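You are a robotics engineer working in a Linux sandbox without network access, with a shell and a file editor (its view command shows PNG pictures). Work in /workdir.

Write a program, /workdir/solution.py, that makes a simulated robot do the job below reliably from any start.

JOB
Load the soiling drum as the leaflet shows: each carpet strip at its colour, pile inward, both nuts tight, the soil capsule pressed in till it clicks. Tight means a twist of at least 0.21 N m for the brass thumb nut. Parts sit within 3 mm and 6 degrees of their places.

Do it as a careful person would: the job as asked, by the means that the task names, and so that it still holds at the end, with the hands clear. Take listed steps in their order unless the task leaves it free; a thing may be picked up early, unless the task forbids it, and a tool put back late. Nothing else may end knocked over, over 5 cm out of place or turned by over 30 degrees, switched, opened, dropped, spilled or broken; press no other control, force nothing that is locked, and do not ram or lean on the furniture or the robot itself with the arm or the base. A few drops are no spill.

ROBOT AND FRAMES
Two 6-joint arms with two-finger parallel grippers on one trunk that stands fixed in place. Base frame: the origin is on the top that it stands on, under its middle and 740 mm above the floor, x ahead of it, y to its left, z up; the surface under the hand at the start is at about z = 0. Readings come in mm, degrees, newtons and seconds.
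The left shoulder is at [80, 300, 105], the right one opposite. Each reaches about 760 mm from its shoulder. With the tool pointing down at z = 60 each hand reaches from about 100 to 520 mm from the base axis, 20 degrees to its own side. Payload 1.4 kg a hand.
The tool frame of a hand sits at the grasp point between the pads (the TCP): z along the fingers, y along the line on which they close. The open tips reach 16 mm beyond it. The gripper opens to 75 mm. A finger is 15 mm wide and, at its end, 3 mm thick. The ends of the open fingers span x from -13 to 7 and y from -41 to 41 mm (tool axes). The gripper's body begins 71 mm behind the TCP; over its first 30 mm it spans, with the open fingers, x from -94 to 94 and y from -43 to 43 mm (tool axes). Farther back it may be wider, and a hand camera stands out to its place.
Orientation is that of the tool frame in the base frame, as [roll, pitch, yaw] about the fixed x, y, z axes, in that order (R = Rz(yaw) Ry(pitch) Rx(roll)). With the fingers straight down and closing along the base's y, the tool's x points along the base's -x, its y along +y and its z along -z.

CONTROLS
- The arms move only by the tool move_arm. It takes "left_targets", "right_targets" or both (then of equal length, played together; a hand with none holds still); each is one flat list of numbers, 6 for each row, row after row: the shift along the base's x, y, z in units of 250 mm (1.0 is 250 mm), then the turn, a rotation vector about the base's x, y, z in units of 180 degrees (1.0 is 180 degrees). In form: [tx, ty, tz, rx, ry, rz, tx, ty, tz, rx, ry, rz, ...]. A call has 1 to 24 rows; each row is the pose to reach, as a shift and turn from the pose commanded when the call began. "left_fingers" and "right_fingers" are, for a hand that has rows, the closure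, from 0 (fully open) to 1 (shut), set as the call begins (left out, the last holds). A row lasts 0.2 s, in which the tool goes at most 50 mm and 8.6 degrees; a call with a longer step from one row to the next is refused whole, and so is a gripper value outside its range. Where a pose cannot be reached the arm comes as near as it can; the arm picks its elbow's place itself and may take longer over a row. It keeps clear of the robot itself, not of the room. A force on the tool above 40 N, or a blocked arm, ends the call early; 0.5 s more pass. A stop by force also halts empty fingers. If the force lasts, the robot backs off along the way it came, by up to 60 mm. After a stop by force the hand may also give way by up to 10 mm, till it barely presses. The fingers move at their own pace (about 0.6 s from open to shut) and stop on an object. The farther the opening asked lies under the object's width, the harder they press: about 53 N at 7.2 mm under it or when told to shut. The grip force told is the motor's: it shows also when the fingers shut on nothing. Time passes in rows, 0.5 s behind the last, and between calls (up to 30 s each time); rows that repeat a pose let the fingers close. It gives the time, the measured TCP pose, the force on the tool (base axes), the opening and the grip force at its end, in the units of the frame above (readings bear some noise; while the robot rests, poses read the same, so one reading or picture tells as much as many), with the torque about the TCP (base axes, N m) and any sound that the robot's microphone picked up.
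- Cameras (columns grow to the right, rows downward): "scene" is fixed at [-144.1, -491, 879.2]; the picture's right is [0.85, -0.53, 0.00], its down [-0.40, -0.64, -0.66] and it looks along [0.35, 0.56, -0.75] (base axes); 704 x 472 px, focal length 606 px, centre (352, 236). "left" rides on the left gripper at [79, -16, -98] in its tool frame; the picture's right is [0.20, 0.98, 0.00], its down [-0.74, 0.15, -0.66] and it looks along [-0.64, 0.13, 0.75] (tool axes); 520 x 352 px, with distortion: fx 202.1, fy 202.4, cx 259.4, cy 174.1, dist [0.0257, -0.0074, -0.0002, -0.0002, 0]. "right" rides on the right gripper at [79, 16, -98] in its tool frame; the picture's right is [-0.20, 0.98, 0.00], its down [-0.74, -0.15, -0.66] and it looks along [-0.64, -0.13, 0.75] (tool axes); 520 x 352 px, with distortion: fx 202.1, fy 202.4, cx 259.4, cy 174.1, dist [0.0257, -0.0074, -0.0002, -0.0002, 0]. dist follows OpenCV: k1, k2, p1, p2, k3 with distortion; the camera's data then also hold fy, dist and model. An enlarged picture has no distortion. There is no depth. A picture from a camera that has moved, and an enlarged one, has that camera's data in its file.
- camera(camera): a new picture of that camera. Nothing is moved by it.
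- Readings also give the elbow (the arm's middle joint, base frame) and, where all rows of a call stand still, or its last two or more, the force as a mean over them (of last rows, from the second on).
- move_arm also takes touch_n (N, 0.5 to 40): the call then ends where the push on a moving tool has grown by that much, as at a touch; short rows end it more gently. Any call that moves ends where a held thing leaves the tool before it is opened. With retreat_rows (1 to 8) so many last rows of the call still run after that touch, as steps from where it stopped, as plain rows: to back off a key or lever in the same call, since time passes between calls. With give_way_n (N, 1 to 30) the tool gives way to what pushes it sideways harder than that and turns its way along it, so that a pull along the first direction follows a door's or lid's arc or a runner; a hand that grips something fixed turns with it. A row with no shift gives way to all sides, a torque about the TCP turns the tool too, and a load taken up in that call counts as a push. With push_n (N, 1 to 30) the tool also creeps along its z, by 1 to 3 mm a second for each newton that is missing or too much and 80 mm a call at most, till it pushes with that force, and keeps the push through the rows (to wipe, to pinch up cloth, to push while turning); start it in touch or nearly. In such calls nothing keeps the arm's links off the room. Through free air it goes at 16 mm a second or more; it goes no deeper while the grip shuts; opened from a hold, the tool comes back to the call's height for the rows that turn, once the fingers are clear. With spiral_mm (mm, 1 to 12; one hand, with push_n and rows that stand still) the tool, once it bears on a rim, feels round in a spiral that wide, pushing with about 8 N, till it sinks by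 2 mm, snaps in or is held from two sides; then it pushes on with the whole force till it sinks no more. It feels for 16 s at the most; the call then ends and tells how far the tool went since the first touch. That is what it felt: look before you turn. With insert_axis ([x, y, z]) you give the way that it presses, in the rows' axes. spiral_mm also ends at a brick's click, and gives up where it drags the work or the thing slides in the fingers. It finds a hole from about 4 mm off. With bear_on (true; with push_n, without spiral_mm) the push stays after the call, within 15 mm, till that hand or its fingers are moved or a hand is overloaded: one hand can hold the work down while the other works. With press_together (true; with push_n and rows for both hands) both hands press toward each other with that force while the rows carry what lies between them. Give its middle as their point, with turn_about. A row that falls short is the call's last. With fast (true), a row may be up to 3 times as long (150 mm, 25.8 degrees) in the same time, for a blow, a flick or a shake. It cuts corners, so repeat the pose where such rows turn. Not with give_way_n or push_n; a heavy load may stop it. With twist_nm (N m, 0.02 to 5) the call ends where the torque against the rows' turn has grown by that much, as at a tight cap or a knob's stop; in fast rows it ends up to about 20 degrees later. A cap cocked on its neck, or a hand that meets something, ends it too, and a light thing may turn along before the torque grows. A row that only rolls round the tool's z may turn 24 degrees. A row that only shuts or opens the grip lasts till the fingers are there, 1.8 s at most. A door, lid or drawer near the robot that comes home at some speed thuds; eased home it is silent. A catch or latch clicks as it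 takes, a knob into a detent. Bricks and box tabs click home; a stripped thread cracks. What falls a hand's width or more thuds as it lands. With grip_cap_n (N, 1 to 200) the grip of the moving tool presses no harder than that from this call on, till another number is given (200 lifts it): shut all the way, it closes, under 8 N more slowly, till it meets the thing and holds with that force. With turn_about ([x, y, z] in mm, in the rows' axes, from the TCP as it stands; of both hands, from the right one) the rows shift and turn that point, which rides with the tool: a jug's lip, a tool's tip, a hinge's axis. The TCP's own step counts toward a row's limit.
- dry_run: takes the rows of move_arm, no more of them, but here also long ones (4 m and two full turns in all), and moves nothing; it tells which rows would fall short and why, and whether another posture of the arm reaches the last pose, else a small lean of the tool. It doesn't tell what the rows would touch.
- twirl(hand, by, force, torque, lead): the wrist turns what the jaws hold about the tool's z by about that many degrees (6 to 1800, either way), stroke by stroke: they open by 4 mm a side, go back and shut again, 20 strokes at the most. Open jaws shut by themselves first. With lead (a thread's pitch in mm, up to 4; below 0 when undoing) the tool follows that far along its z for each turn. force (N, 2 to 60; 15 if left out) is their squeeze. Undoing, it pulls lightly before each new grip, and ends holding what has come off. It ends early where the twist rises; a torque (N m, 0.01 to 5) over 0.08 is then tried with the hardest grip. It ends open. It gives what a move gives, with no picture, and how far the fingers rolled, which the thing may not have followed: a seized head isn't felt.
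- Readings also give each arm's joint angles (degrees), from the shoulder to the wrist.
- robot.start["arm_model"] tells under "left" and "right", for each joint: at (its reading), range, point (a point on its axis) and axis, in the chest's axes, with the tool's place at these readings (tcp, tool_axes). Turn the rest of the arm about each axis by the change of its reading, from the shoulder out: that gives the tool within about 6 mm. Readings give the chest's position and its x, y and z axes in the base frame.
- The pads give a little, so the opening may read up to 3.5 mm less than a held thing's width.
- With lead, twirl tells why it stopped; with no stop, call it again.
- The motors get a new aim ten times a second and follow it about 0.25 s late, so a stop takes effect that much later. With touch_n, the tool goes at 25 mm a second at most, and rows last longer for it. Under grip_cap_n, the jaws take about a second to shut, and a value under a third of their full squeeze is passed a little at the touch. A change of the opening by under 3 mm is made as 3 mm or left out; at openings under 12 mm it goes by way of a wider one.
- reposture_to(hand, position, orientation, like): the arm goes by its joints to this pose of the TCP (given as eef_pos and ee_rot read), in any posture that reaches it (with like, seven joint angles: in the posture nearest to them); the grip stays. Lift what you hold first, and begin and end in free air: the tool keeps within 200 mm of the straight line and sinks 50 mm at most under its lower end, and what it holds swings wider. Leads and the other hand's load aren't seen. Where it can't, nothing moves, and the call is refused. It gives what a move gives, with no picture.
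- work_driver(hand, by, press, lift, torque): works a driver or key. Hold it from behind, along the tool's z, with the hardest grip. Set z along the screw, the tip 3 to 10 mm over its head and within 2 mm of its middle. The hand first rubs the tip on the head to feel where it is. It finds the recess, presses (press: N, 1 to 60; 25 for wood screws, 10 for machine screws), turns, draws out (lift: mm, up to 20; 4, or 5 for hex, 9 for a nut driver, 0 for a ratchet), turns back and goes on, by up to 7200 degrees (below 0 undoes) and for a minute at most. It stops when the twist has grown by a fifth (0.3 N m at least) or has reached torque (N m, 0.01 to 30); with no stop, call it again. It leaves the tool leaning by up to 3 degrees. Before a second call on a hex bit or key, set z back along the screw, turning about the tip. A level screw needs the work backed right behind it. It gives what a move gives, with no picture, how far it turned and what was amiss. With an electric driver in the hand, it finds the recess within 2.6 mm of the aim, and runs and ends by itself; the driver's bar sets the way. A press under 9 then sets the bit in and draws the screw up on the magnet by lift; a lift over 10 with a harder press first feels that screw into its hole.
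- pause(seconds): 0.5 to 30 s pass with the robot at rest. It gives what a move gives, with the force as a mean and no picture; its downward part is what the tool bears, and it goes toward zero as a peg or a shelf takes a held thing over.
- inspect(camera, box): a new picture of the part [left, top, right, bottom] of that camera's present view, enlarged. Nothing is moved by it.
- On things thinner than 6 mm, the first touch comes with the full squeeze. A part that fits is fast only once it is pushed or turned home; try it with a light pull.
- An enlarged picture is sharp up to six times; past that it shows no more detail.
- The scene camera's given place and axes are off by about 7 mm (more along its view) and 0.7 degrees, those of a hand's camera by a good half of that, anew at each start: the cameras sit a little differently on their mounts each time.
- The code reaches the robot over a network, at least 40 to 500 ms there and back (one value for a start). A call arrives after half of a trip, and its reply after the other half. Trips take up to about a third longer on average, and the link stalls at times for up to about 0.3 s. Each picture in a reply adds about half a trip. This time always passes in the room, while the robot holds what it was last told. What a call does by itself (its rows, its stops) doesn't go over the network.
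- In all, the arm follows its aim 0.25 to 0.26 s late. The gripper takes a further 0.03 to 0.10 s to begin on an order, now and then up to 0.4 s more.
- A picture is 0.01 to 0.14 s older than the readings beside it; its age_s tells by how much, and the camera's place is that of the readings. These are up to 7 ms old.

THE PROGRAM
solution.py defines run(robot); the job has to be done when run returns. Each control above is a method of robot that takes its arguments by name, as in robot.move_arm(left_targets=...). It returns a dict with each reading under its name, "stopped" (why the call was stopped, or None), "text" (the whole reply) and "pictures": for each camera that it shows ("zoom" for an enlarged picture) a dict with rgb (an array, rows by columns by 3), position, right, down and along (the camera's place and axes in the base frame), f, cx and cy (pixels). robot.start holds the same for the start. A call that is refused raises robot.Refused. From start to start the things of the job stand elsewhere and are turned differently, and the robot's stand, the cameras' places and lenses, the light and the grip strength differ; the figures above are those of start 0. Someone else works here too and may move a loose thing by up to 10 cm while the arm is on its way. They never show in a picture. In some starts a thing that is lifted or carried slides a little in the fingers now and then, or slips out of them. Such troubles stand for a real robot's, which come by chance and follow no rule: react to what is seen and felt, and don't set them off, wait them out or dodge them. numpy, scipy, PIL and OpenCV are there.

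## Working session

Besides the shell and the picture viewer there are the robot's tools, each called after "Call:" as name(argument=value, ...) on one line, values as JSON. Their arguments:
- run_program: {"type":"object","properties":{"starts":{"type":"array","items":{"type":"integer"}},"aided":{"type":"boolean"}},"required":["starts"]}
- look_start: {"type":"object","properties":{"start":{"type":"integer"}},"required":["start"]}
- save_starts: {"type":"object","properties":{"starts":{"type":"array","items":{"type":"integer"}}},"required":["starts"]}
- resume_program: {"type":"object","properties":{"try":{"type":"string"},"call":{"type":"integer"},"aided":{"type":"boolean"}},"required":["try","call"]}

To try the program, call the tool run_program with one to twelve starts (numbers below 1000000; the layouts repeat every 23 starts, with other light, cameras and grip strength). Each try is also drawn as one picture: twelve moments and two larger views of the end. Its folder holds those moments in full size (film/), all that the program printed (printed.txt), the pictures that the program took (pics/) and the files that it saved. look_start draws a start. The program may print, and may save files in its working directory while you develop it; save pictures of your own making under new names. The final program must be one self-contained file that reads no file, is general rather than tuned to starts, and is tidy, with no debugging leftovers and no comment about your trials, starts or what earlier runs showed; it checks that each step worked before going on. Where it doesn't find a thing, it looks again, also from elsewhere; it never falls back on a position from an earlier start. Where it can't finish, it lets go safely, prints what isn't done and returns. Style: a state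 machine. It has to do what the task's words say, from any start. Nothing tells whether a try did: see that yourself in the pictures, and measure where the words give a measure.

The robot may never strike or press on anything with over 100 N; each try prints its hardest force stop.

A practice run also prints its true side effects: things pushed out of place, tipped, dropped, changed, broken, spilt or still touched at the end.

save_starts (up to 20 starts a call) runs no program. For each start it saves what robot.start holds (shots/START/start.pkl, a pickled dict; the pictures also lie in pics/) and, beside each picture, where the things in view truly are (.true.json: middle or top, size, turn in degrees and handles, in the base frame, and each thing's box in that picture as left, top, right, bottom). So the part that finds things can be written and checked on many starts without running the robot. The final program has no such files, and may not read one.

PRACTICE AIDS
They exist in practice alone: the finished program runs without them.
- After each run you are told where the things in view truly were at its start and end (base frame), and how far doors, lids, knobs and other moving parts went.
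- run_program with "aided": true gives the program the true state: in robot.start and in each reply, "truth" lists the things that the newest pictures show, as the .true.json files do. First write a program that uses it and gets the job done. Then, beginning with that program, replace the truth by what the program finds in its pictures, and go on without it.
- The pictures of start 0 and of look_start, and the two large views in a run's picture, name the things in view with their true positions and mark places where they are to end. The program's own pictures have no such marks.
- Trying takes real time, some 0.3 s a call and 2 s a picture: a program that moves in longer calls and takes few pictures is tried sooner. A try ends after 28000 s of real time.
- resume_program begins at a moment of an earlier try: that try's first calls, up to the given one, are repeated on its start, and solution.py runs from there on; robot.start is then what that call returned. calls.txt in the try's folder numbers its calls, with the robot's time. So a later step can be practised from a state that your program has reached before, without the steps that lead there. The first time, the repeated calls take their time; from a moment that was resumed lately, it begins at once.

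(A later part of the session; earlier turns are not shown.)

```bash
cd /workdir && for r in 027 028 029 030 031 032 033 034 035 036 037 038 048 051; do for d in runs/${r}_start*; do t=$(cat $d/printed.txt 2>/dev/null | head -12 | tr '\n' '|' | cut -c1-420); [ -n "$t" ] && echo "$(basename $d): $t"; done; done 2>/dev/null; for r in 027 028 029 030 031 032 033 034 035 036 037 038 048 051; do echo -n "$r:$(ls -d runs/${r}_start* | wc -l) "; done
```

```text
027_start101: seal ring, pick: it is no longer where it was|seal ring, pick: it is no longer where it was|thumb nut 2, secure: it does not get tight|thumb nut 2, secure: it does not get tight|thumb nut 2, secure: it does not get tight|thumb nut 2, secure: it does not get tight|thumb nut 2, secure: it does not get tight|thumb nut 2, secure: it does not get tight|thumb nut 2, secure: it does not get tight|Not done: thumb nut 2, soil
027_start104: real 1910 s cpu 30 s calls 618 robot 1138 s|
027_start105: lid, pick: it is no longer where it was|thumb nut 2, secure: it does not get tight|thumb nut 2, secure: it does not get tight|soil capsule, secure: a line is out of the left arm's reach|soil capsule, secure: a line is out of the left arm's reach|soil capsule, secure: a line is out of the left arm's reach|soil capsule, secure: a line is out of the left arm's reach|soil capsule, secure: a line is out of the left arm's 
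027_start106: thumb nut 2, pick: it is no longer where it was|thumb nut 2, place: it does not go onto its stud|thumb nut 2, place: it does not go onto its stud|real 2101 s cpu 32 s calls 691 robot 1184 s|
027_start107: tumbler, pick: the fingers met something|tumbler, pick: it cannot be gripped where it lies|tumbler, pick: it cannot be gripped where it lies|tumbler, pick: it cannot be gripped where it lies|tumbler, pick: it cannot be gripped where it lies|tumbler, pick: it cannot be gripped where it lies|tumbler, pick: it cannot be gripped where it lies|Not done: tumbler, seal ring, lid, thumb nut 1, thumb nut 2, soil capsule|real 
027_start108: thumb nut 2, place: it does not go onto its stud|thumb nut 2, secure: it does not get tight|thumb nut 2, secure: it does not get tight|thumb nut 2, secure: it does not get tight|thumb nut 2, secure: it does not get tight|thumb nut 2, secure: it does not get tight|thumb nut 2, secure: it does not get tight|Not done: thumb nut 2, soil capsule|real 2634 s cpu 32 s calls 879 robot 1518 s|
027_start109: thumb nut 1, secure: it does not get tight|thumb nut 1, secure: it does not get tight|thumb nut 1, secure: it does not get tight|thumb nut 1, secure: it does not get tight|thumb nut 1, secure: it does not get tight|thumb nut 1, secure: it does not get tight|thumb nut 1, secure: it does not get tight|Not done: thumb nut 1, thumb nut 2, soil capsule|real 2417 s cpu 28 s calls 781 robot 1384 s|
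027_start110: tumbler, pick: the fingers met something|tumbler, pick: the fingers met something|tumbler, pick: the fingers met something|tumbler, pick: the fingers met something|tumbler, pick: the fingers met something|seal ring, pick: it is no longer where it was|thumb nut 2, place: it does not go onto its stud|soil capsule, secure: a line is out of the left arm's reach|real 2277 s cpu 37 s calls 774 robot 1407 s|
027_start111: seal ring, pick: it is no longer where it was|seal ring, check: the drum is not seen clearly|seal ring, check: the drum is not seen clearly|seal ring, check: the drum is not seen clearly|seal ring, check: the drum is not seen clearly|seal ring, check: it is not in its place|seal ring, find: it is not found|Not done: seal ring, lid, thumb nut 1, thumb nut 2, soil capsule|real 648 s cpu 21 s calls 326 robot 438 s|
027_start112: tumbler, pick: the fingers met something|tumbler, pick: the fingers met something|tumbler, pick: the fingers met something|tumbler, pick: it cannot be gripped where it lies|tumbler, pick: the fingers met something|tumbler, pick: the fingers met something|tumbler, pick: the fingers met something|Not done: tumbler, seal ring, lid, thumb nut 1, thumb nut 2, soil capsule|real 704 s cpu 18 s calls 320 robot 547 s|
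027_start113: tumbler, pick: a line is out of the right arm's reach|tumbler, pick: the fingers met something|tumbler, pick: the fingers met something|tumbler, pick: it cannot be gripped where it lies|tumbler, pick: a line is out of the right arm's reach|tumbler, pick: the fingers met something|tumbler, pick: the fingers met something|Not done: tumbler, seal ring, lid, thumb nut 1, thumb nut 2, soil capsule|real 673 s cpu 18 s call
027_start114: thumb nut 2, pick: it is no longer where it was|thumb nut 2, secure: it does not get tight|thumb nut 2, secure: it does not get tight|thumb nut 2, secure: it does not get tight|thumb nut 2, secure: it does not get tight|thumb nut 2, secure: it does not get tight|thumb nut 2, secure: it does not get tight|Not done: thumb nut 2, soil capsule|real 2665 s cpu 30 s calls 833 robot 1451 s|
028_start107: {'stopped': None, 'text': 'right hand would fall short: row 1, 2, 6, 7, 8, 9, 10 (row 1: joint 4 at its end (1 is at the shoulder); short by 96.0 mm and 14.0 degrees; no clear posture reaches the last pose from here)', 'right hand would fall short': 'row 1, 2, 6, 7, 8, 9, 10 (row 1: joint 4 at its end (1 is at the shoulder); short by 96.0 mm and 14.0 degrees; no clear posture reaches the last pose from here)', 'pictu
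029_start107: real 98 s cpu 4 s calls 209 robot 321 s|
030_start105: real 81 s cpu 2 s calls 778 robot 1347 s|
031_start105: real 47 s cpu 1 s calls 762 robot 1328 s|
032_start111: seal ring, check: it is not in its place|seal ring, check: it is not in its place|seal ring, check: it is not in its place|real 51 s cpu 2 s calls 313 robot 454 s|
033_start111: seal ring, check: it is not in its place|real 25 s cpu 1 s calls 295 robot 418 s|
034_start113: real 228 s cpu 7 s calls 309 robot 508 s|
035_start115: lid, pick: it is no longer where it was|real 1435 s cpu 29 s calls 621 robot 918 s|
035_start116: thumb nut 2, pick: the fingers met something|real 1606 s cpu 29 s calls 629 robot 1033 s|
035_start117: real 1644 s cpu 25 s calls 600 robot 1112 s|
035_start118: tumbler, pick: it is no longer where it was|tumbler, pick: it is no longer where it was|thumb nut 2, pick: it is no longer where it was|thumb nut 2, pick: the fingers met something|real 1787 s cpu 31 s calls 703 robot 1098 s|
035_start119: red strip 1, place: the left arm was stopped on its way|red strip 1, check: it is not in its place|red strip 1, find: it is not in the rack|red strip 1, check: it is not in its place|red strip 1, find: it is not in the rack|red strip 1, check: it is not in its place|red strip 1, find: it is not in the rack|Not done: red strip 1, red strip 2, red strip 3, tumbler, seal ring, lid, thumb nut 1, thumb nut 2, soil capsule
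035_start120: real 1448 s cpu 28 s calls 641 robot 932 s|
035_start121: real 1458 s cpu 25 s calls 612 robot 950 s|
035_start122: real 1442 s cpu 29 s calls 619 robot 915 s|
035_start123: cream strip 3, place: it sticks in its slot|lid, pick: it is no longer where it was|real 1634 s cpu 35 s calls 689 robot 1028 s|
035_start124: real 1623 s cpu 26 s calls 633 robot 1055 s|
035_start130: thumb nut 2, check: it is not in its place|thumb nut 2, pick: it is no longer where it was|thumb nut 2, find: it is not found|thumb nut 2, find: it is not found|thumb nut 2, find: it is not found|thumb nut 2, find: it is not found|thumb nut 2, find: it is not found|Not done: thumb nut 2, soil capsule|real 1649 s cpu 42 s calls 927 robot 1027 s|
035_start133: real 1530 s cpu 27 s calls 643 robot 979 s|
036_start134: soil capsule, secure: it is not pressed home|real 1670 s cpu 38 s calls 657 robot 1031 s|
036_start135: seal ring, pick: it is no longer where it was|real 1719 s cpu 33 s calls 647 robot 1069 s|
036_start136: red strip 2, place: it sticks in its slot|real 1711 s cpu 39 s calls 653 robot 1041 s|
036_start137: real 1560 s cpu 33 s calls 596 robot 889 s|
036_start138: seal ring, pick: it is no longer where it was|real 1637 s cpu 37 s calls 631 robot 945 s|
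036_start139: real 1599 s cpu 41 s calls 636 robot 983 s|
036_start140: real 1632 s cpu 32 s calls 604 robot 961 s|
036_start141: lid, pick: it is no longer where it was|real 1775 s cpu 34 s calls 672 robot 1018 s|
036_start142: real 1697 s cpu 37 s calls 617 robot 1037 s|
036_start143: real 1544 s cpu 33 s calls 614 robot 950 s|
036_start144: real 1567 s cpu 30 s calls 596 robot 905 s|
036_start145: real 1564 s cpu 33 s calls 592 robot 956 s|
037_start146: real 1625 s cpu 41 s calls 644 robot 997 s|
037_start147: real 1620 s cpu 47 s calls 631 robot 956 s|
037_start148: lid, pick: it is no longer where it was|real 1748 s cpu 40 s calls 683 robot 1034 s|
037_start149: seal ring, pick: it is no longer where it was|real 1854 s cpu 44 s calls 656 robot 1100 s|
037_start150: real 1851 s cpu 40 s calls 635 robot 1208 s|
037_start151: real 1768 s cpu 41 s calls 618 robot 1135 s|
037_start152: real 1715 s cpu 47 s calls 639 robot 998 s|
037_start153: seal ring, pick: it is no longer where it was|real 1784 s cpu 42 s calls 687 robot 1051 s|
037_start154: real 1535 s cpu 43 s calls 615 robot 943 s|
037_start155: real 1544 s cpu 38 s calls 614 robot 935 s|
037_start161: real 1602 s cpu 39 s calls 608 robot 926 s|
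037_start163: real 1659 s cpu 46 s calls 643 robot 996 s|
038_start156: red strip 3, place: it sticks in its slot|
038_start160: seal ring, pick: it is no longer where it was|thumb nut 2, place: it is not seen in the hand|thumb nut 2, check: it is not in its place|
038_start164: cream strip 3, place: the drum is not seen clearly|cream strip 3, place: the drum is not seen clearly|cream strip 3, place: the drum is not seen clearly|cream strip 3, place: the drum is not seen clearly|cream strip 3, place: the drum is not seen clearly|cream strip 3, place: the drum is not seen clearly|cream strip 3, place: the drum is not seen clearly|Not done: cream strip 3, red strip 1, red strip 2, red strip 3,
038_start165: cream strip 2, check: it is not in its place|tumbler, check: it lies off the drum's middle|tumbler, check: it lies off the drum's middle|tumbler, check: it lies off the drum's middle|tumbler, check: it lies off the drum's middle|tumbler, check: it lies off the drum's middle|tumbler, check: it lies off the drum's middle|tumbler, check: it lies off the drum's middle|Not done: tumbler, seal ring, lid, thumb nut 1, thumb
038_start166: thumb nut 2, pick: it is no longer where it was|
038_start167: lid, pick: it is no longer where it was|
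038_start169: seal ring, pick: it is no longer where it was|
048_start156: lid, pick: it is no longer where it was|real 1599 s cpu 40 s calls 657 robot 968 s|
048_start160: lid, pick: it is no longer where it was|real 1572 s cpu 38 s calls 616 robot 962 s|
048_start164: real 1735 s cpu 37 s calls 627 robot 999 s|
048_start165: seal ring, place: it slipped out of the hand|seal ring, check: it is not in its place|lid, pick: it is no longer where it was|real 1590 s cpu 40 s calls 649 robot 966 s|
048_start170: lid, pick: it is no longer where it was|real 1683 s cpu 38 s calls 637 robot 1075 s|
048_start171: real 1699 s cpu 39 s calls 641 robot 1036 s|
048_start172: soil capsule, secure: it is not pressed home|real 1770 s cpu 39 s calls 642 robot 1118 s|
048_start173: soil capsule, secure: it is not pressed home|real 1592 s cpu 42 s calls 643 robot 962 s|
048_start18: lid, place: it slipped out of the hand|lid, check: it is not in its place|real 1813 s cpu 44 s calls 692 robot 1123 s|
048_start3: tumbler, check: it is not in its place|real 1844 s cpu 40 s calls 679 robot 1101 s|
048_start303: real 1620 s cpu 38 s calls 613 robot 986 s|
048_start313: seal ring, place: it slipped out of the hand|seal ring, check: it is not in its place|soil capsule, secure: it is not pressed home|real 1717 s cpu 47 s calls 688 robot 1036 s|
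051_start177: lid, place: it slipped out of the hand|lid, check: it is not in its place|
051_start178: seal ring, pick: it slipped out of the hand|seal ring, check: it is not in its place|
051_start179: thumb nut 2, pick: it is no longer where it was|
051_start183: cream strip 3, place: it sticks in its slot|
027:12 028:1 029:1 030:1 031:1 032:1 033:1 034:1 035:12 036:12 037:12 038:12 048:12 051:12 
```

```bash
cd /workdir && cat src/54_loose.py
```

```text
class LoosePart(Part):
    """A part that lies anywhere on the top, and may be moved while the hand is on its way."""

    stands_alone = True
    shape = None
    size = 0.0
    level = 0.0
    turn = 0
    spread = (5, 5, 1.2, 0.5, 0.5, 5)
    opening = FULL_OPENING
    force = 200.0
    seen = None

    def __init__(self, bench, *arms):
        super().__init__(bench, arms[0])
        self.arms = arms
        self.tried = []
        self.grasp = None

    def spots(self, view):
        """Places in this view where the part may be."""
        raise NotImplementedError

    def grasps(self):
        """Arms and tool poses that grip the part where it lies, the better ones first."""
        raise NotImplementedError

    def rough_grasps(self):
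        """Those that will do to draw the part out of a cramped place."""
        return ()

    def extent(self, T, margin):
        return apply(T, grid(*[(-self.size - margin, self.size + margin)] * 2, (0,)))

    def fit(self, view, guess, reach, turn):
        """The part's pose, if it lies within this reach and turn of the guess."""
        step, yaws = max(1.5, reach / 12), span(turn, 8)
        guess = at(z=self.level - guess[2, 3]) @ guess
        start = search(view, self.shape, around(guess, step, reach, reach, 2 * (self.spread[2] // 2), yaws), step)
        fit = Fit([(view, self.shape)], start, self.spread, (3.5, 2.2, 1.5, 1, 0.7))
        dbg('fit', self.name, P6(fit.T), P6(inv(guess) @ fit.T)[:3], fit.hits, round(fit.share, 2))
        return fit.T if fit.share > 0.42 and fit.hits > 24 else None

    def spot_in(self, arm, view):
        """The part's pose, if it is at one of the likely places of this view."""
        seen = [self.bench.drum[:3, 3]]
        for spot in self.spots(view):
            fresh = norm(spot[:2] - seen[0][:2]) > FLANGE_R and norm(np.array(seen) - spot, axis=1).min() > 12
            if fresh and len(seen) < 5:
                seen.append(spot)
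                guess = at(spot[0], spot[1], self.level)
                found = self.fit(arm.look(self.extent(guess, 30)), guess, 20, self.turn)
                if found is not None:
                    return found
        return None

    def find(self):
        self.picked_at = None
        for arm in dict.fromkeys([*self.arms, self.bench.left, self.bench.right]):
            self.bench.take_over(arm)
            arm.rise()
            arm.grip(FULL_OPENING)
            for view in self.bench.scan(arm, None if self.lying is None else self.lying[:3, 3]):
                found = self.spot_in(arm, view)
                if found is not None:
                    self.lying = upright(found)
                    return self.choose_grasp()
        raise Trouble("it is not found")

    def best_of(self, grasps):
        """The first untried grasp with room enough round it, else the one with the most."""
        best, room = None, 0.0
        for arm, T in grasps:
            clearance = min(12.0, self.bench.clearance(arm, T, self.opening))
            fresh = all(other is not arm or norm(gap(T, tried)) > 5 for other, tried in self.tried)
            if fresh and clearance > room and arm.comes_down_to(T):
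                self.bench.take_over(arm)
                if arm.keeps_clear(T):
                    best, room = (arm, T), clearance
        return best

    def choose_grasp(self):
        best = self.best_of(self.grasps())
        self.cramped = best is None
        best = best or self.best_of(self.rough_grasps())
        self.tried = [] if best is None else self.tried + [best]
        if best is None:
            raise Trouble("it cannot be gripped where it lies")
        self.arm, self.grasp = best[0], inv(self.lying) @ best[1]
        dbg('grasp', self.arm.side, self.cramped, P6(best[1])[:3], bearing(-best[1][:3, 0]), tilt_of(best[1]))

    def pick(self):
        arm = self.arm
        self.bench.take_over(arm)
        arm.rise()
        arm.travel(arm.raised(self.lying @ self.grasp, SAFE_Z))
        arm.grip(self.opening)
        for height, reach in ((55, 30), (25, 8)):
            arm.travel(arm.eased(at(z=height) @ self.lying @ self.grasp), stride=20)
            found = self.fit(arm.look(self.extent(self.lying, reach + 8)), self.lying, reach, 0)
            if found is None:
                raise Trouble("it is no longer where it was")
            self.lying = found
        self.take(self.grasp, self.force)
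        arm.lift(18)

    def free_place(self):
        """A bare place with room round it, which both arms reach, as a pose for the tool that grips the part."""
        bench, arm, grasp = self.bench, self.arm, self.lying @ self.grasp
        middle = (bench.left.foot + bench.right.foot) / 2
        keep_off = [(bench.drum[:3, 3], FLANGE_R + 90), (middle, 110), (bench.left.foot, 175), (bench.right.foot, 175)]
        points = [middle + (x, y, 0) for x, y in grid(np.arange(60, 200, 20), span(220, 20))]
        points = [p for p in points if all(norm((p - q)[:2]) > room for q, room in keep_off)]
        points.sort(key=lambda p: norm(p - self.lying[:3, 3]))
        for view in bench.scan(arm, points[0]):
            for point in (p for p in points if norm(p - view.eye) < 400 and is_bare(view, p * (1, 1, 0), 48)):
                turn = arm.azimuth(point) - bearing(-grasp[:3, 0])
                T = at(*point[:2]) @ rz(turn) @ at(*-self.lying[:2, 3]) @ grasp
                if arm.comes_down_to(T) and arm.keeps_clear(T):
                    return T
        raise Trouble("there is no free place to draw it to")

    def draw_out(self):
        place = self.free_place()
        dbg('place', P6(place)[:3])
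        self.pick()
        self.picked_at = place
        self.put_back()
        self.lying = upright(place @ inv(self.grasp))


def middles(patches):
    return [patch.mean(0) for patch in sorted(patches, key=len, reverse=True)]


class Tumbler(LoosePart):
    name = "tumbler"
    widths = (34, 48)
    shape = staticmethod(tumbler_shape)
    size = 30.0
    turn = 56
    opening = 62.0
    LEAN = 23.0
    LOWEST_HAND_Z = 51.0

    def spots(self, view):
        return middles(blobs(view, merged(colour_mask(view, "yellow", 0.5), 9), TUMBLER_Z, 750, 3500))

    def across(self, yaw, lean):
        """The grasp across the upper balls at this heading in the tumbler's frame."""
        middle = 7.25 * np.cos(np.radians(3 * (yaw - 60))) * heading(yaw) + UP * BALLS[0, 2]
        return self.lying @ pinch(middle, yaw, lean, 12.5)

    def grasps(self):
        for lean in (self.LEAN, self.LEAN + 5, self.LEAN - 5):
            for arm in self.arms:
                for yaw in (60, 180, 300):
                    yield arm, self.across(yaw, lean)

    def rough_grasps(self):
        for lean, askew, yaw in grid((0, 12, 24, 34), (0, 30, 10, -10, 20, -20), range(0, 360, 60)):
            for arm in self.arms:
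                yield arm, self.across(yaw + askew, lean)

    def measure(self):
        """See how the tumbler sits in the fingers."""
        view = self.arm.look(apply(self.carried, grid((-35, 35), (-35, 35), (0, 40))))
        start = search(view, tumbler_shape, around(self.carried, 1.5, 3, 3, 3, (0,), span(8, 4), span(8, 4)), 1.5)
        fit = Fit([(view, tumbler_shape)], self.carried, (2, 2, 2, 6, 6, 4), (3, 2, 1, 0.7), start)
        dbg('held', P6(inv(self.carried) @ fit.T), round(fit.share, 2), self.arm.width)
        if fit.share > 0.5:
            self.held = inv(self.arm.tool) @ fit.T

    def approach(self):
        """The hand's heading in the drum: the balls then lie as in the leaflet, and the camera misses the studs."""
        drum = self.bench.drum
        yaws = bearing(drum[:3, 0]) + np.array([76.5, 196.5, 316.5])
        return yaws[np.abs(wrap(yaws - self.arm.azimuth(drum[:3, 3]))).argmin()]

    def over(self, z):
        """The tool pose that has the tumbler on the drum's axis with its lowest point at the height z."""
        middle = apply(self.bench.drum, UP * z)
        askew = wrap(bearing((pinch((0, 0, 0), 0, self.LEAN) @ self.held)[:3, 0]) - 60, 120)
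        tool = pinch((0, 0, 0), self.approach() - np.clip(askew, -16, 8), self.LEAN, 0)
        foot, balls = (tool @ self.held)[:3, 3], apply(tool @ self.held, BALLS)
        return self.arm.eased(pose(middle) @ at(-foot[0], -foot[1], BALL_R - balls[:, 2].min()) @ tool, middle)

    def sink_to(self, target):
        """Steer to this pose inside the drum by the sight of the drum."""
        arm = self.arm
        if arm.tool[2, 3] > target[2, 3] + 15:
            arm.lower(at(z=11) @ target)
            self.bench.glance(arm)
        strain = np.zeros(6)
        for _ in range(4):
            strain += arm.settle(target, 0.8, 3)
            held_up = norm(strain[:3]) > 10
            if held_up:
                arm.glide(nudged(arm.tool, -0.7 * strain))
            self.bench.glance(arm)
            dbg('sunk', arm.force, gap(target, arm.tool), arm.tool[2, 3], norm(strain[:3]))
            if held_up or norm(gap(arm.tool @ at(z=25), target @ at(z=25))[:2]) < 1.1:
                break
        if arm.tool[2, 3] > target[2, 3] + 9:
            raise Trouble("the hand does not get down into the drum")

    def set_down(self):
        """Let go just over the floor. The fingers would bear on the strips if the hand went any lower."""
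        self.sink_to(self.over(FLOOR_Z + max(2.5, self.LOWEST_HAND_Z - self.over(FLOOR_Z)[2, 3])))
        dbg('lag', self.arm.force, P6(inv(self.bench.drum) @ self.carried), self.arm.tool[2, 3])
        self.let_go(4.5)
        self.arm.lift(50)

    def place(self):
        arm = self.arm
        arm.rise(self.carry_z)
        arm.travel(self.over(STUD_TOP + 15))
        arm.glide(self.over(STUD_TOP - 15))
        self.bench.sight_drum(arm)
        self.measure()
        arm.settle(self.over(FLANGE_Z), 1.5, 2)
        self.set_down()

    def check(self):
        self.bench.overview()
        floor = self.bench.drum @ at(z=FLOOR_Z)
        view = self.bench.left.look(self.extent(floor, 20)).tints(0.4)
        start = search(view, tumbler_shape, around(floor, 2, 18, 18, 0, span(self.turn, 8)), 2)
        fit = Fit([(view, tumbler_shape)], start, (5, 5, 0.5, 0.5, 0.5, 5), (3, 2, 2), contrast=4)
        dbg('check', P6(inv(floor) @ fit.T), fit.hits, round(fit.share, 2))
        self.seen = at(z=FLOOR_Z - fit.T[2, 3]) @ upright(fit.T) if fit.share > 0.42 else None
        return self.seen is not None and norm(gap(floor, self.seen)[:2]) < 2.3

    def mend(self):
        """Take it again and set it in the middle. Turned toward a corner, the fingers get down far enough."""
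        if self.seen is None:
            return False
        arm = self.arm = self.bench.left
        askew = wrap(bearing(self.seen[:3, 0]) + 60 - self.approach(), 120)
        pair = apply(self.seen, UP * BALLS[0, 2]) + 7.25 * heading(self.approach() + askew)
        yaw, mouth = self.approach() + 13.5, apply(self.bench.drum, UP * (FLOOR_Z + STRIP_LENGTH))
        middle = mouth + 7 * heading(yaw) + UP * (pair[2] - mouth[2])
        if abs(askew) > 15 or norm(pair - middle) > 9:
            raise Trouble("it lies where the fingers cannot take it")
        swing = np.degrees(np.cross(pair - middle, UP) / (mouth[2] - pair[2]))
        grasp = pose(mouth, swing) @ pose(-mouth) @ pinch(middle, yaw, self.LEAN + 2, 12.5)
        arm.travel(arm.eased(at(z=95) @ grasp))
        arm.grip(47)
        self.sink_to(grasp)
        if not self.widths[0] < arm.grip(0, 20.0) < self.widths[1]:
            raise Trouble("the grip missed")
        self.held = at(y=-apply(inv(arm.tool), pair)[1]) @ inv(arm.tool) @ self.seen
        dbg('pinched', arm.width, apply(self.held, BALLS[::2]).ravel())
        arm.shift(UP * 5)
        self.set_down()
        return True


class Ring(LoosePart):
    name = "seal ring"
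    widths = (5, 12.5)
    shape = staticmethod(ring_shape)
    size = RING_OUTER
    spread = (5, 5, 6, 2, 2, 0.1)
    opening = 34.0

    def spots(self, view):
        """The centres of circles through the orange patches."""
        found = []
        for patch in sorted(blobs(view, colour_mask(view, "orange", 0.6), 8, 900, 15000), key=len, reverse=True):
            xy = patch[:, :2]
            x, y, rest = np.linalg.lstsq(np.c_[2 * xy, np.ones(len(xy))], (xy ** 2).sum(1), rcond=None)[0]
            if 55 ** 2 < rest + x * x + y * y < 95 ** 2:
                found.append(np.array([x, y, 0]))
        return found

    def grasps(self):
        """By the wall, with the ring to the left of the fingers."""
        middle = self.lying[:3, 3]
        for lean, roll in grid((0, 10, 20, 30), (-55, -70, -40, -85, -25, -10, 10, 30)):
            yaw = self.arm.azimuth(middle) + roll
            yield self.arm, pinch(middle + (RING_INNER + RING_OUTER) / 2 * heading(yaw - 90) + UP * 8, yaw, lean)

    def measure(self):
        arm = self.arm
        view = arm.look()
        start = search(view, ring_shape, around(self.carried, 1.5, 4, 4, 6, (0,), span(4, 2), span(4, 2)), 1.5)
        fit = Fit([(view, ring_shape)], self.carried, (3, 3, 3, 3, 3, 0.1), (3, 2, 1, 0.7), start)
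        dbg('held', P6(inv(self.carried) @ fit.T), round(fit.share, 2), arm.width)
        if fit.share > 0.4:
            self.held = inv(arm.tool) @ fit.T

    def over(self, z):
        """The tool pose that has the ring round the drum's axis at the height z."""
        drum = self.bench.drum
        side = min((0, 180), key=lambda a: norm(apply(drum, 70 * heading(a)) - self.arm.foot))
        ring = drum @ at(z=z) @ rz(side - bearing(inv(self.held)[:3, 3]))
        return self.arm.eased(ring @ inv(self.held), ring[:3, 3], 1.5)

    def place(self):
        arm = self.arm
        arm.rise(self.carry_z)
        arm.travel(arm.drawn_in(270), self.over(STUD_TOP + 18))
        self.bench.sight_drum(arm)
        self.measure()
        arm.settle(self.over(STUD_TOP + 8))
        arm.settle(self.over(97))
        self.bench.sight_drum(arm)
        self.measure()
        arm.settle(self.over(COLLAR_Z + 5), 0.6, 3)
        dbg('aim', P6(inv(self.bench.drum) @ self.carried))
        arm.lower(self.over(FLANGE_Z), 3, 6)
        arm.stir(2.0, 1.5)
        dbg('lag', P6(inv(self.bench.drum) @ self.carried), arm.force)
        self.let_go(6)
        self.bench.landmarks["drum"] = np.eye(4), ringed_drum_shape
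        self.bench.landmarks.update({way: (at(0, way * STUD_R), stud_shape) for way in (-1, 1)})
        arm.lift(45)

    def check(self):
        view = self.bench.watch()
        seat = self.bench.drum @ at(z=FLANGE_Z)
        start = search(view, ring_shape, around(seat, 1.5, 12, 12, 3), 1.5)
        fit = Fit([(view, ring_shape)], seat, (6, 6, 3, 3, 3, 0.1), (3, 1.5, 0.8), start)
        off = inv(seat) @ fit.T
        dbg('check', P6(off), fit.share)
        self.seen = fit.T if fit.share > 0.4 else None
        return self.seen is not None and norm(off[:2, 3]) < 2.3 and tilt_of(off) < 1.1

    def mend(self):
        """A ring that rides on the collar stands out on its low side. Push that in, clear of the studs."""
        if self.seen is None:
            return False
        arm, drum = self.arm, self.bench.drum
        off = inv(drum) @ self.seen
        sides = [*range(-60, 61, 5), *range(120, 241, 5)]
        outward = drum[:3, :3] @ max(map(heading, sides), key=lambda side: side @ (off[:3, 3] + 200 * off[:3, 2]))
        yaw = arm.azimuth(drum[:3, 3]) + wrap(bearing(outward) + 90 - arm.azimuth(drum[:3, 3]), 180)

        def tips(radius, z):
            point = drum[:3, 3] + outward * radius + UP * z
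            return arm.eased(pinch(point, yaw, 0, FINGERTIP), point)

        clear = RING_OUTER + norm(off[:2, 3]) + 13
        arm.travel(tips(clear, SAFE_Z))
        arm.grip(0, 20.0)
        arm.settle(tips(clear, FLANGE_Z + 7), 1.5, 2)
        arm.glide(tips(RING_OUTER + 1, FLANGE_Z + 7), 3)
        arm.glide(tips(clear, FLANGE_Z + 12))
        arm.rise()
        return True

    def secure(self):
        self.bench.landmarks["ring"] = at(*(inv(self.bench.drum) @ self.seen)[:2, 3], FLANGE_Z), ring_rim_shape


class Lid(LoosePart):
    name = "lid"
    widths = (30, 39)
    shape = staticmethod(lid_shape)
    size = 85.0
    turn = 90
    opening = 56.0
    LEAN = 25.0

    def spots(self, view):
        return middles(blobs(view, dark_mask(view), KNOB_TOP / 2, 650, 2200))

    def fit(self, view, guess, reach, turn):
        knob = search(view, knob_shape, around(guess, 1.5, reach, reach), 1.5)
        knob = Fit([(view, knob_shape)], knob, (5, 5, 1, 0.3, 0.3, 0.1), (3, 2, 1))
        if knob.share < 0.6:
            return None
        start = search(view, holes_shape, around(knob.T, 1.5, 3, 3, 0, span(max(turn, 4), 1)), 1.0)
        fit = Fit([(view, lid_shape)], start, (5, 5, 2, 0.7, 0.7, 3), (3, 2, 1, 0.7), contrast=5)
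        dbg('fit', self.name, P6(fit.T), P6(inv(guess) @ fit.T)[:3], fit.hits, round(fit.share, 2), knob.share)
        return upright(fit.T) if fit.share > 0.5 else None

    def grasps(self):
        """By the knob, turned so that the arm reaches the drum and the camera sees both holes there."""
        drum = self.bench.drum
        toward = wrap(self.arm.azimuth(drum[:3, 3]) - bearing(drum[:3, 0]), 180)
        for roll, turn in grid((20, 10, 0, 30), (0, 180)):
            yield self.arm, self.lying @ pinch(UP * (KNOB_TOP - 11), toward - roll * np.sign(toward) + turn, self.LEAN)

    def measure(self, eye):
        """See from the camera of the arm eye where the held lid is."""
        guess = self.carried
        view = eye.look(apply(guess, spokes(12) * (LID_R + 8) + UP * LID_TOP))
        holes = holes_shape if eye is self.arm else near_hole_shape
        start = search(view, lid_body_shape, around(guess, 1.5, 6, 6, 7.5, (0,), span(3, 1.5), span(3, 1.5)), 1.5)
        body = Fit([(view, lid_body_shape)], guess, (3, 3, 3, 3, 3, 0.01), (2, 1, 0.6), start, 5)
        start = search(view, holes, around(body.T, 0.75, y=1.5, yaws=span(6, 0.4)), 0.75)
        fit = Fit([(view, lid_body_shape), (view, holes)], guess, (2, 2, 2, 3, 3, 3), (1.2, 0.8, 0.6), start, 5)
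        dbg('held', eye.side, P6(inv(guess) @ fit.T), round(fit.share, 2), self.arm.width)
        dbg('   at', P6(inv(self.bench.drum) @ fit.T))
        if fit.share < 0.35:
            raise Trouble("it is not seen in the hand")
        self.held = inv(self.arm.tool) @ fit.T

    def seat(self, lid):
        """The lid's place nearest to this pose."""
        return max((self.bench.drum @ rz(a) for a in (0, 180)), key=lambda T: T[:3, 0] @ lid[:3, 0])

    def holes(self):
        """The mouths of the held lid's holes, measured from the tops of their studs."""
        ends = grid((0,), (-STUD_R, STUD_R), (0,))
        return apply(inv(self.seat(self.carried)) @ self.carried, ends) - ends - UP * STUD_TOP

    def over(self, z):
        """The tool pose that has the lid's holes over the studs, its foot at the height z."""
        drum = self.bench.drum
        lids = [drum @ at(z=z) @ rz(a) for a in (0, 180)]
        lid = min(lids, key=lambda T: (T @ inv(self.held))[:3, 0] @ heading(self.arm.azimuth(drum[:3, 3])))
        return self.arm.eased(lid @ inv(self.held), lid[:3, 3], 1.5)

    def thread(self, eye):
        """Line the holes up just over the studs and set them on. True if both studs went in."""
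        arm = self.arm
        arm.glide(self.over(STUD_TOP + 9))
        for _ in range(4):
            arm.settle(self.over(STUD_TOP + 5), 0.6, 2)
            self.measure(eye)
            dbg('holes', self.holes().ravel())
            if norm(self.holes()[:, :2], axis=1).max() < 1.0:
                break
        arm.shift(-UP * (self.holes()[:, 2].mean() + 5), stride=3)
        for radius in (0.0, 3.0, 4.5):
            if radius:
                arm.stir(radius, 1.5)
            self.measure(eye)
            dbg('lag', arm.force, self.holes().ravel())
            if self.holes()[:, 2].max() < -2.2:
                return True
        arm.lift(20)
        self.measure(eye)
        return False

    def place(self):
        arm, eye = self.arm, self.bench.left
        if self.carried[2, 3] < LID_Z:
            self.measure(arm)
        self.bench.watch()
        arm.rise(self.carry_z)
        arm.travel(self.over(STUD_TOP + 18))
        self.measure(eye)
        if not any(self.thread(eye) for _ in range(3)):
            raise Trouble("it does not go over the studs")
        lag = arm.lower(self.over(LID_Z - 2), 4)
        dbg('lag', lag, arm.force, self.holes().ravel())
        if lag > 12:
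            raise Trouble("it sticks on the studs")
        self.let_go(14)
        arm.lift(30)

    def check(self):
        self.bench.park(self.arm)
        view = self.bench.watch()
        seat = self.bench.drum @ at(z=LID_Z)
        fit = Fit([(view, lid_body_shape)], seat, (3, 3, 5, 3, 3, 1), (5, 3, 1.5, 0.8), contrast=5)
        off = inv(seat) @ fit.T
        dbg('check', P6(off), fit.share)
        self.lying = fit.T
        return fit.share > 0.5 and norm(off[:3, 3]) < 2.5 and tilt_of(off) < 1.5

    def secure(self):
        self.bench.landmarks["lid"] = at(*(inv(self.bench.drum) @ self.lying)[:2, 3], LID_Z), lid_body_shape
```

```bash
cd /workdir && cat src/50_bench.py
```

```text
# ---------------------------------------------------------------- the bench

# Viewpoints: swing toward the other arm, radius, height, lean.
SCANS = [(45, 180, 190, 16), (5, 180, 190, 16), (80, 180, 190, 16), (-35, 180, 190, 16),
         (60, 140, 150, 5), (10, 140, 150, 5), (-35, 260, 200, 22), (20, 280, 200, 22), (60, 280, 200, 22)]
PARKED = (-20, 180, 200, 20)

# Postures over the drum that calibrate an arm: roll, distance short of the middle, height, lean.
POSTURES = {"left": [(0, 20, 190, 12), (-70, 0, 180, 10), (30, -50, 165, 8), (80, 0, 175, 8), (0, 80, 160, 10)],
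            "right": [(0, 110, 180, 20), (-50, 40, 160, 22), (50, 40, 160, 22), (0, 30, 160, 24)]}


# Corners of a finger in the tool frame: x, its thickness there, z.
GRIPPER = [(6, 4, 16), (-8, 4, 16), (6, 13, -24), (-36, 13, -26), (-62, 16, -39), (6, 20, -60), (-94, 20, -65)]


class Bench(Rig):
    """The robot with what it knows of the drum."""

    def __init__(self, robot):
        super().__init__(robot)
        self.drum = None
        self.rack = None
        self.landmarks = {"drum": (np.eye(4), drum_shape)}

    def shape(self, eye):
        """The drum's outline with that of the parts that sit on it."""
        return np.vstack([placed(T, shape(apply(inv(T), eye))) for T, shape in self.landmarks.values()])

    def park(self, arm):
        arm.rise()
        target = arm.eased(arm.station(*PARKED))
        if norm(gap(arm.tool, target)[:3]) > 40:
            arm.travel(target)

    def other(self, arm):
        return self.right if arm is self.left else self.left

    def take_over(self, arm):
        """Get the other arm out of this one's way."""
        self.park(self.other(arm))

    def clearance(self, arm, T, opening):
        """How far the gripper at T stays from the drum, the rack, the mast and the arms' feet."""
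        points = [(x, way * (opening / 2 + thick), z) for way in (-1, 1) for x, thick, z in GRIPPER]
        points = apply(T, np.vstack([points, arm.mount[:3, 3] + grid((-14, 14), (-14, 14), (-14, 14))]))
        mast = np.mean([a.foot - a.root for a in (self.left, self.right)], 0)
        posts = [(self.drum[:3, 3], FLANGE_R + 2, 135), (mast, 55, 60), (mast, 30, 400),
                 (arm.foot, 60, 170), (self.other(arm).foot, 85, 400)]
        posts += [(apply(self.rack @ place, (0, 0, 0)), 45, 35) for places in RACK.values() for place in places]
        return min(np.maximum(norm(points[:, :2] - middle[:2], axis=1) - radius, points[:, 2] - top).min()
                   for middle, radius, top in posts)

    def scan(self, arm, toward=None):
        """Pictures from one viewpoint after another, beginning with those that face this point."""
        stations = [arm.eased(arm.station(*station)) for station in SCANS]
        if toward is not None:
            stations.sort(key=lambda T: norm(apply(T, (0, 0, 250))[:2] - toward[:2]))
        arm.rise()
        for station in stations:
            arm.travel(station)
            yield arm.look()

    def find_fingers(self, arm):
        for inward in (60, 20, 85):
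            arm.travel(arm.station(inward, 170, 150, 5))
            if arm.find_fingers():
                return self.park(arm)
        raise Trouble("the %s fingers are not seen clearly" % arm.side)

    def spot_drum(self, arm, view):
        """Correct the arm's pose roughly by the drum's marks. True if they are in this view."""
        T = find_drum(view)
        if T is None:
            return False
        dbg('found', arm.side, P6(T))
        if self.drum is None:
            self.drum = at(z=-T[2, 3]) @ upright(T)
        T = max((T @ rz(a) for a in (0, 120, 240)), key=lambda T: T[:3, 0] @ self.drum[:3, 0])
        arm.sighted(self.drum @ inv(T) @ view.T, False)
        return True

    def find_drum(self):
        if not any(self.spot_drum(self.left, view) for view in self.scan(self.left)):
            raise Trouble("the drum is not found")

    def fit_drum(self, view, wide):
        """The better of two fits: from where the drum should be, and from the best place round that."""
        poses = around(self.drum, 4, 40, 40, 20, span(4, 4)) if wide else around(self.drum, 3, 9, 9, 9)
        fits = [Fit([(view, self.shape)], self.drum, (20, 20, 20, 4, 4, 4), (6, 4, 3, 2, 1.5, 0.8, 0.5), start)
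                for start in (self.drum, search(view, self.shape, poses, 4 if wide else 3))]
        return max(fits, key=lambda fit: fit.hits)

    def sight_drum(self, arm, learn=False):
        """Look at the drum and correct the arm's pose by it. Returns the view."""
        expected = [self.drum]
        for wide in (False, True):
            view = arm.look(apply(self.drum, spokes(12) * (FLANGE_R + (40 if wide else 10)) + UP * FLANGE_Z))
            fit = self.fit_drum(view, wide)
            off = min(norm(gap(T @ at(z=FLANGE_Z), fit.T @ at(z=FLANGE_Z))) for T in expected)
            expected.append(fit.T)
            dbg('drum', arm.side, gap(self.drum, fit.T), fit.hits, round(fit.share, 2))
            if fit.hits > 70 and fit.share > (0.3 if off < 3.5 else 0.5):
                view.T = self.drum @ inv(fit.T) @ view.T
                arm.sighted(view.T, learn)
                return view
        raise Trouble("the drum is not seen clearly")

    def glance(self, arm, learn=False):
        """Correct the arm's pose by the drum if enough of that is in view."""
        with contextlib.suppress(Trouble):
            self.sight_drum(arm, learn)

    def overview(self):
        """Look down into the drum with the left hand. Returns the view."""
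        arm, middle = self.left, self.drum[:3, 3]
        self.take_over(arm)
        arm.rise()
        yaw = arm.azimuth(middle)
        arm.travel(arm.eased(arm.leaned(middle + 25 * heading(yaw) + UP * SAFE_Z, yaw, 0)))
        return self.sight_drum(arm)

    def watch(self):
        """Look at the drum with the left hand from aside, clear of the right hand's way. Returns the view."""
        arm, middle = self.left, self.drum[:3, 3]
        yaw = arm.azimuth(middle) - 25
        target = arm.eased(pinch(middle - 130 * heading(yaw) + UP * 240, yaw, 30, 0))
        if norm(gap(arm.tool, target)[:3]) > 15:
            arm.rise()
            arm.travel(target)
            arm.grip(FULL_OPENING)
        return self.sight_drum(arm)

    def calibrate(self, arm):
        middle = self.drum[:3, 3]
        azimuth = arm.azimuth(middle)
        views = []
        for roll, back, z, lean in POSTURES[arm.side]:
            arm.travel(arm.eased(arm.leaned(middle - back * heading(azimuth) + UP * z, azimuth + roll, lean)))
            if not views:
                self.spot_drum(arm, arm.look())
            views.append(self.sight_drum(arm, True))
        dbg(arm.terms)
        return views

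    def find_studs(self, views):
        """The marks repeat after a third of a turn; the studs tell which way the drum stands."""
        fits = [Fit([(view, studs_shape) for view in views], self.drum @ rz(a), [0.3] * 6, (1.5, 1))
                for a in (0, 120, 240)]
        dbg('studs', [fit.hits for fit in fits])
        self.drum = self.drum @ rz(120 * np.argmax([fit.hits for fit in fits]))

    def find_rack(self):
        for view in self.scan(self.left):
            rack = find_rack(view)
            if rack is not None:
                self.rack = upright(rack)
                return
        raise Trouble("the strips are not found")
```

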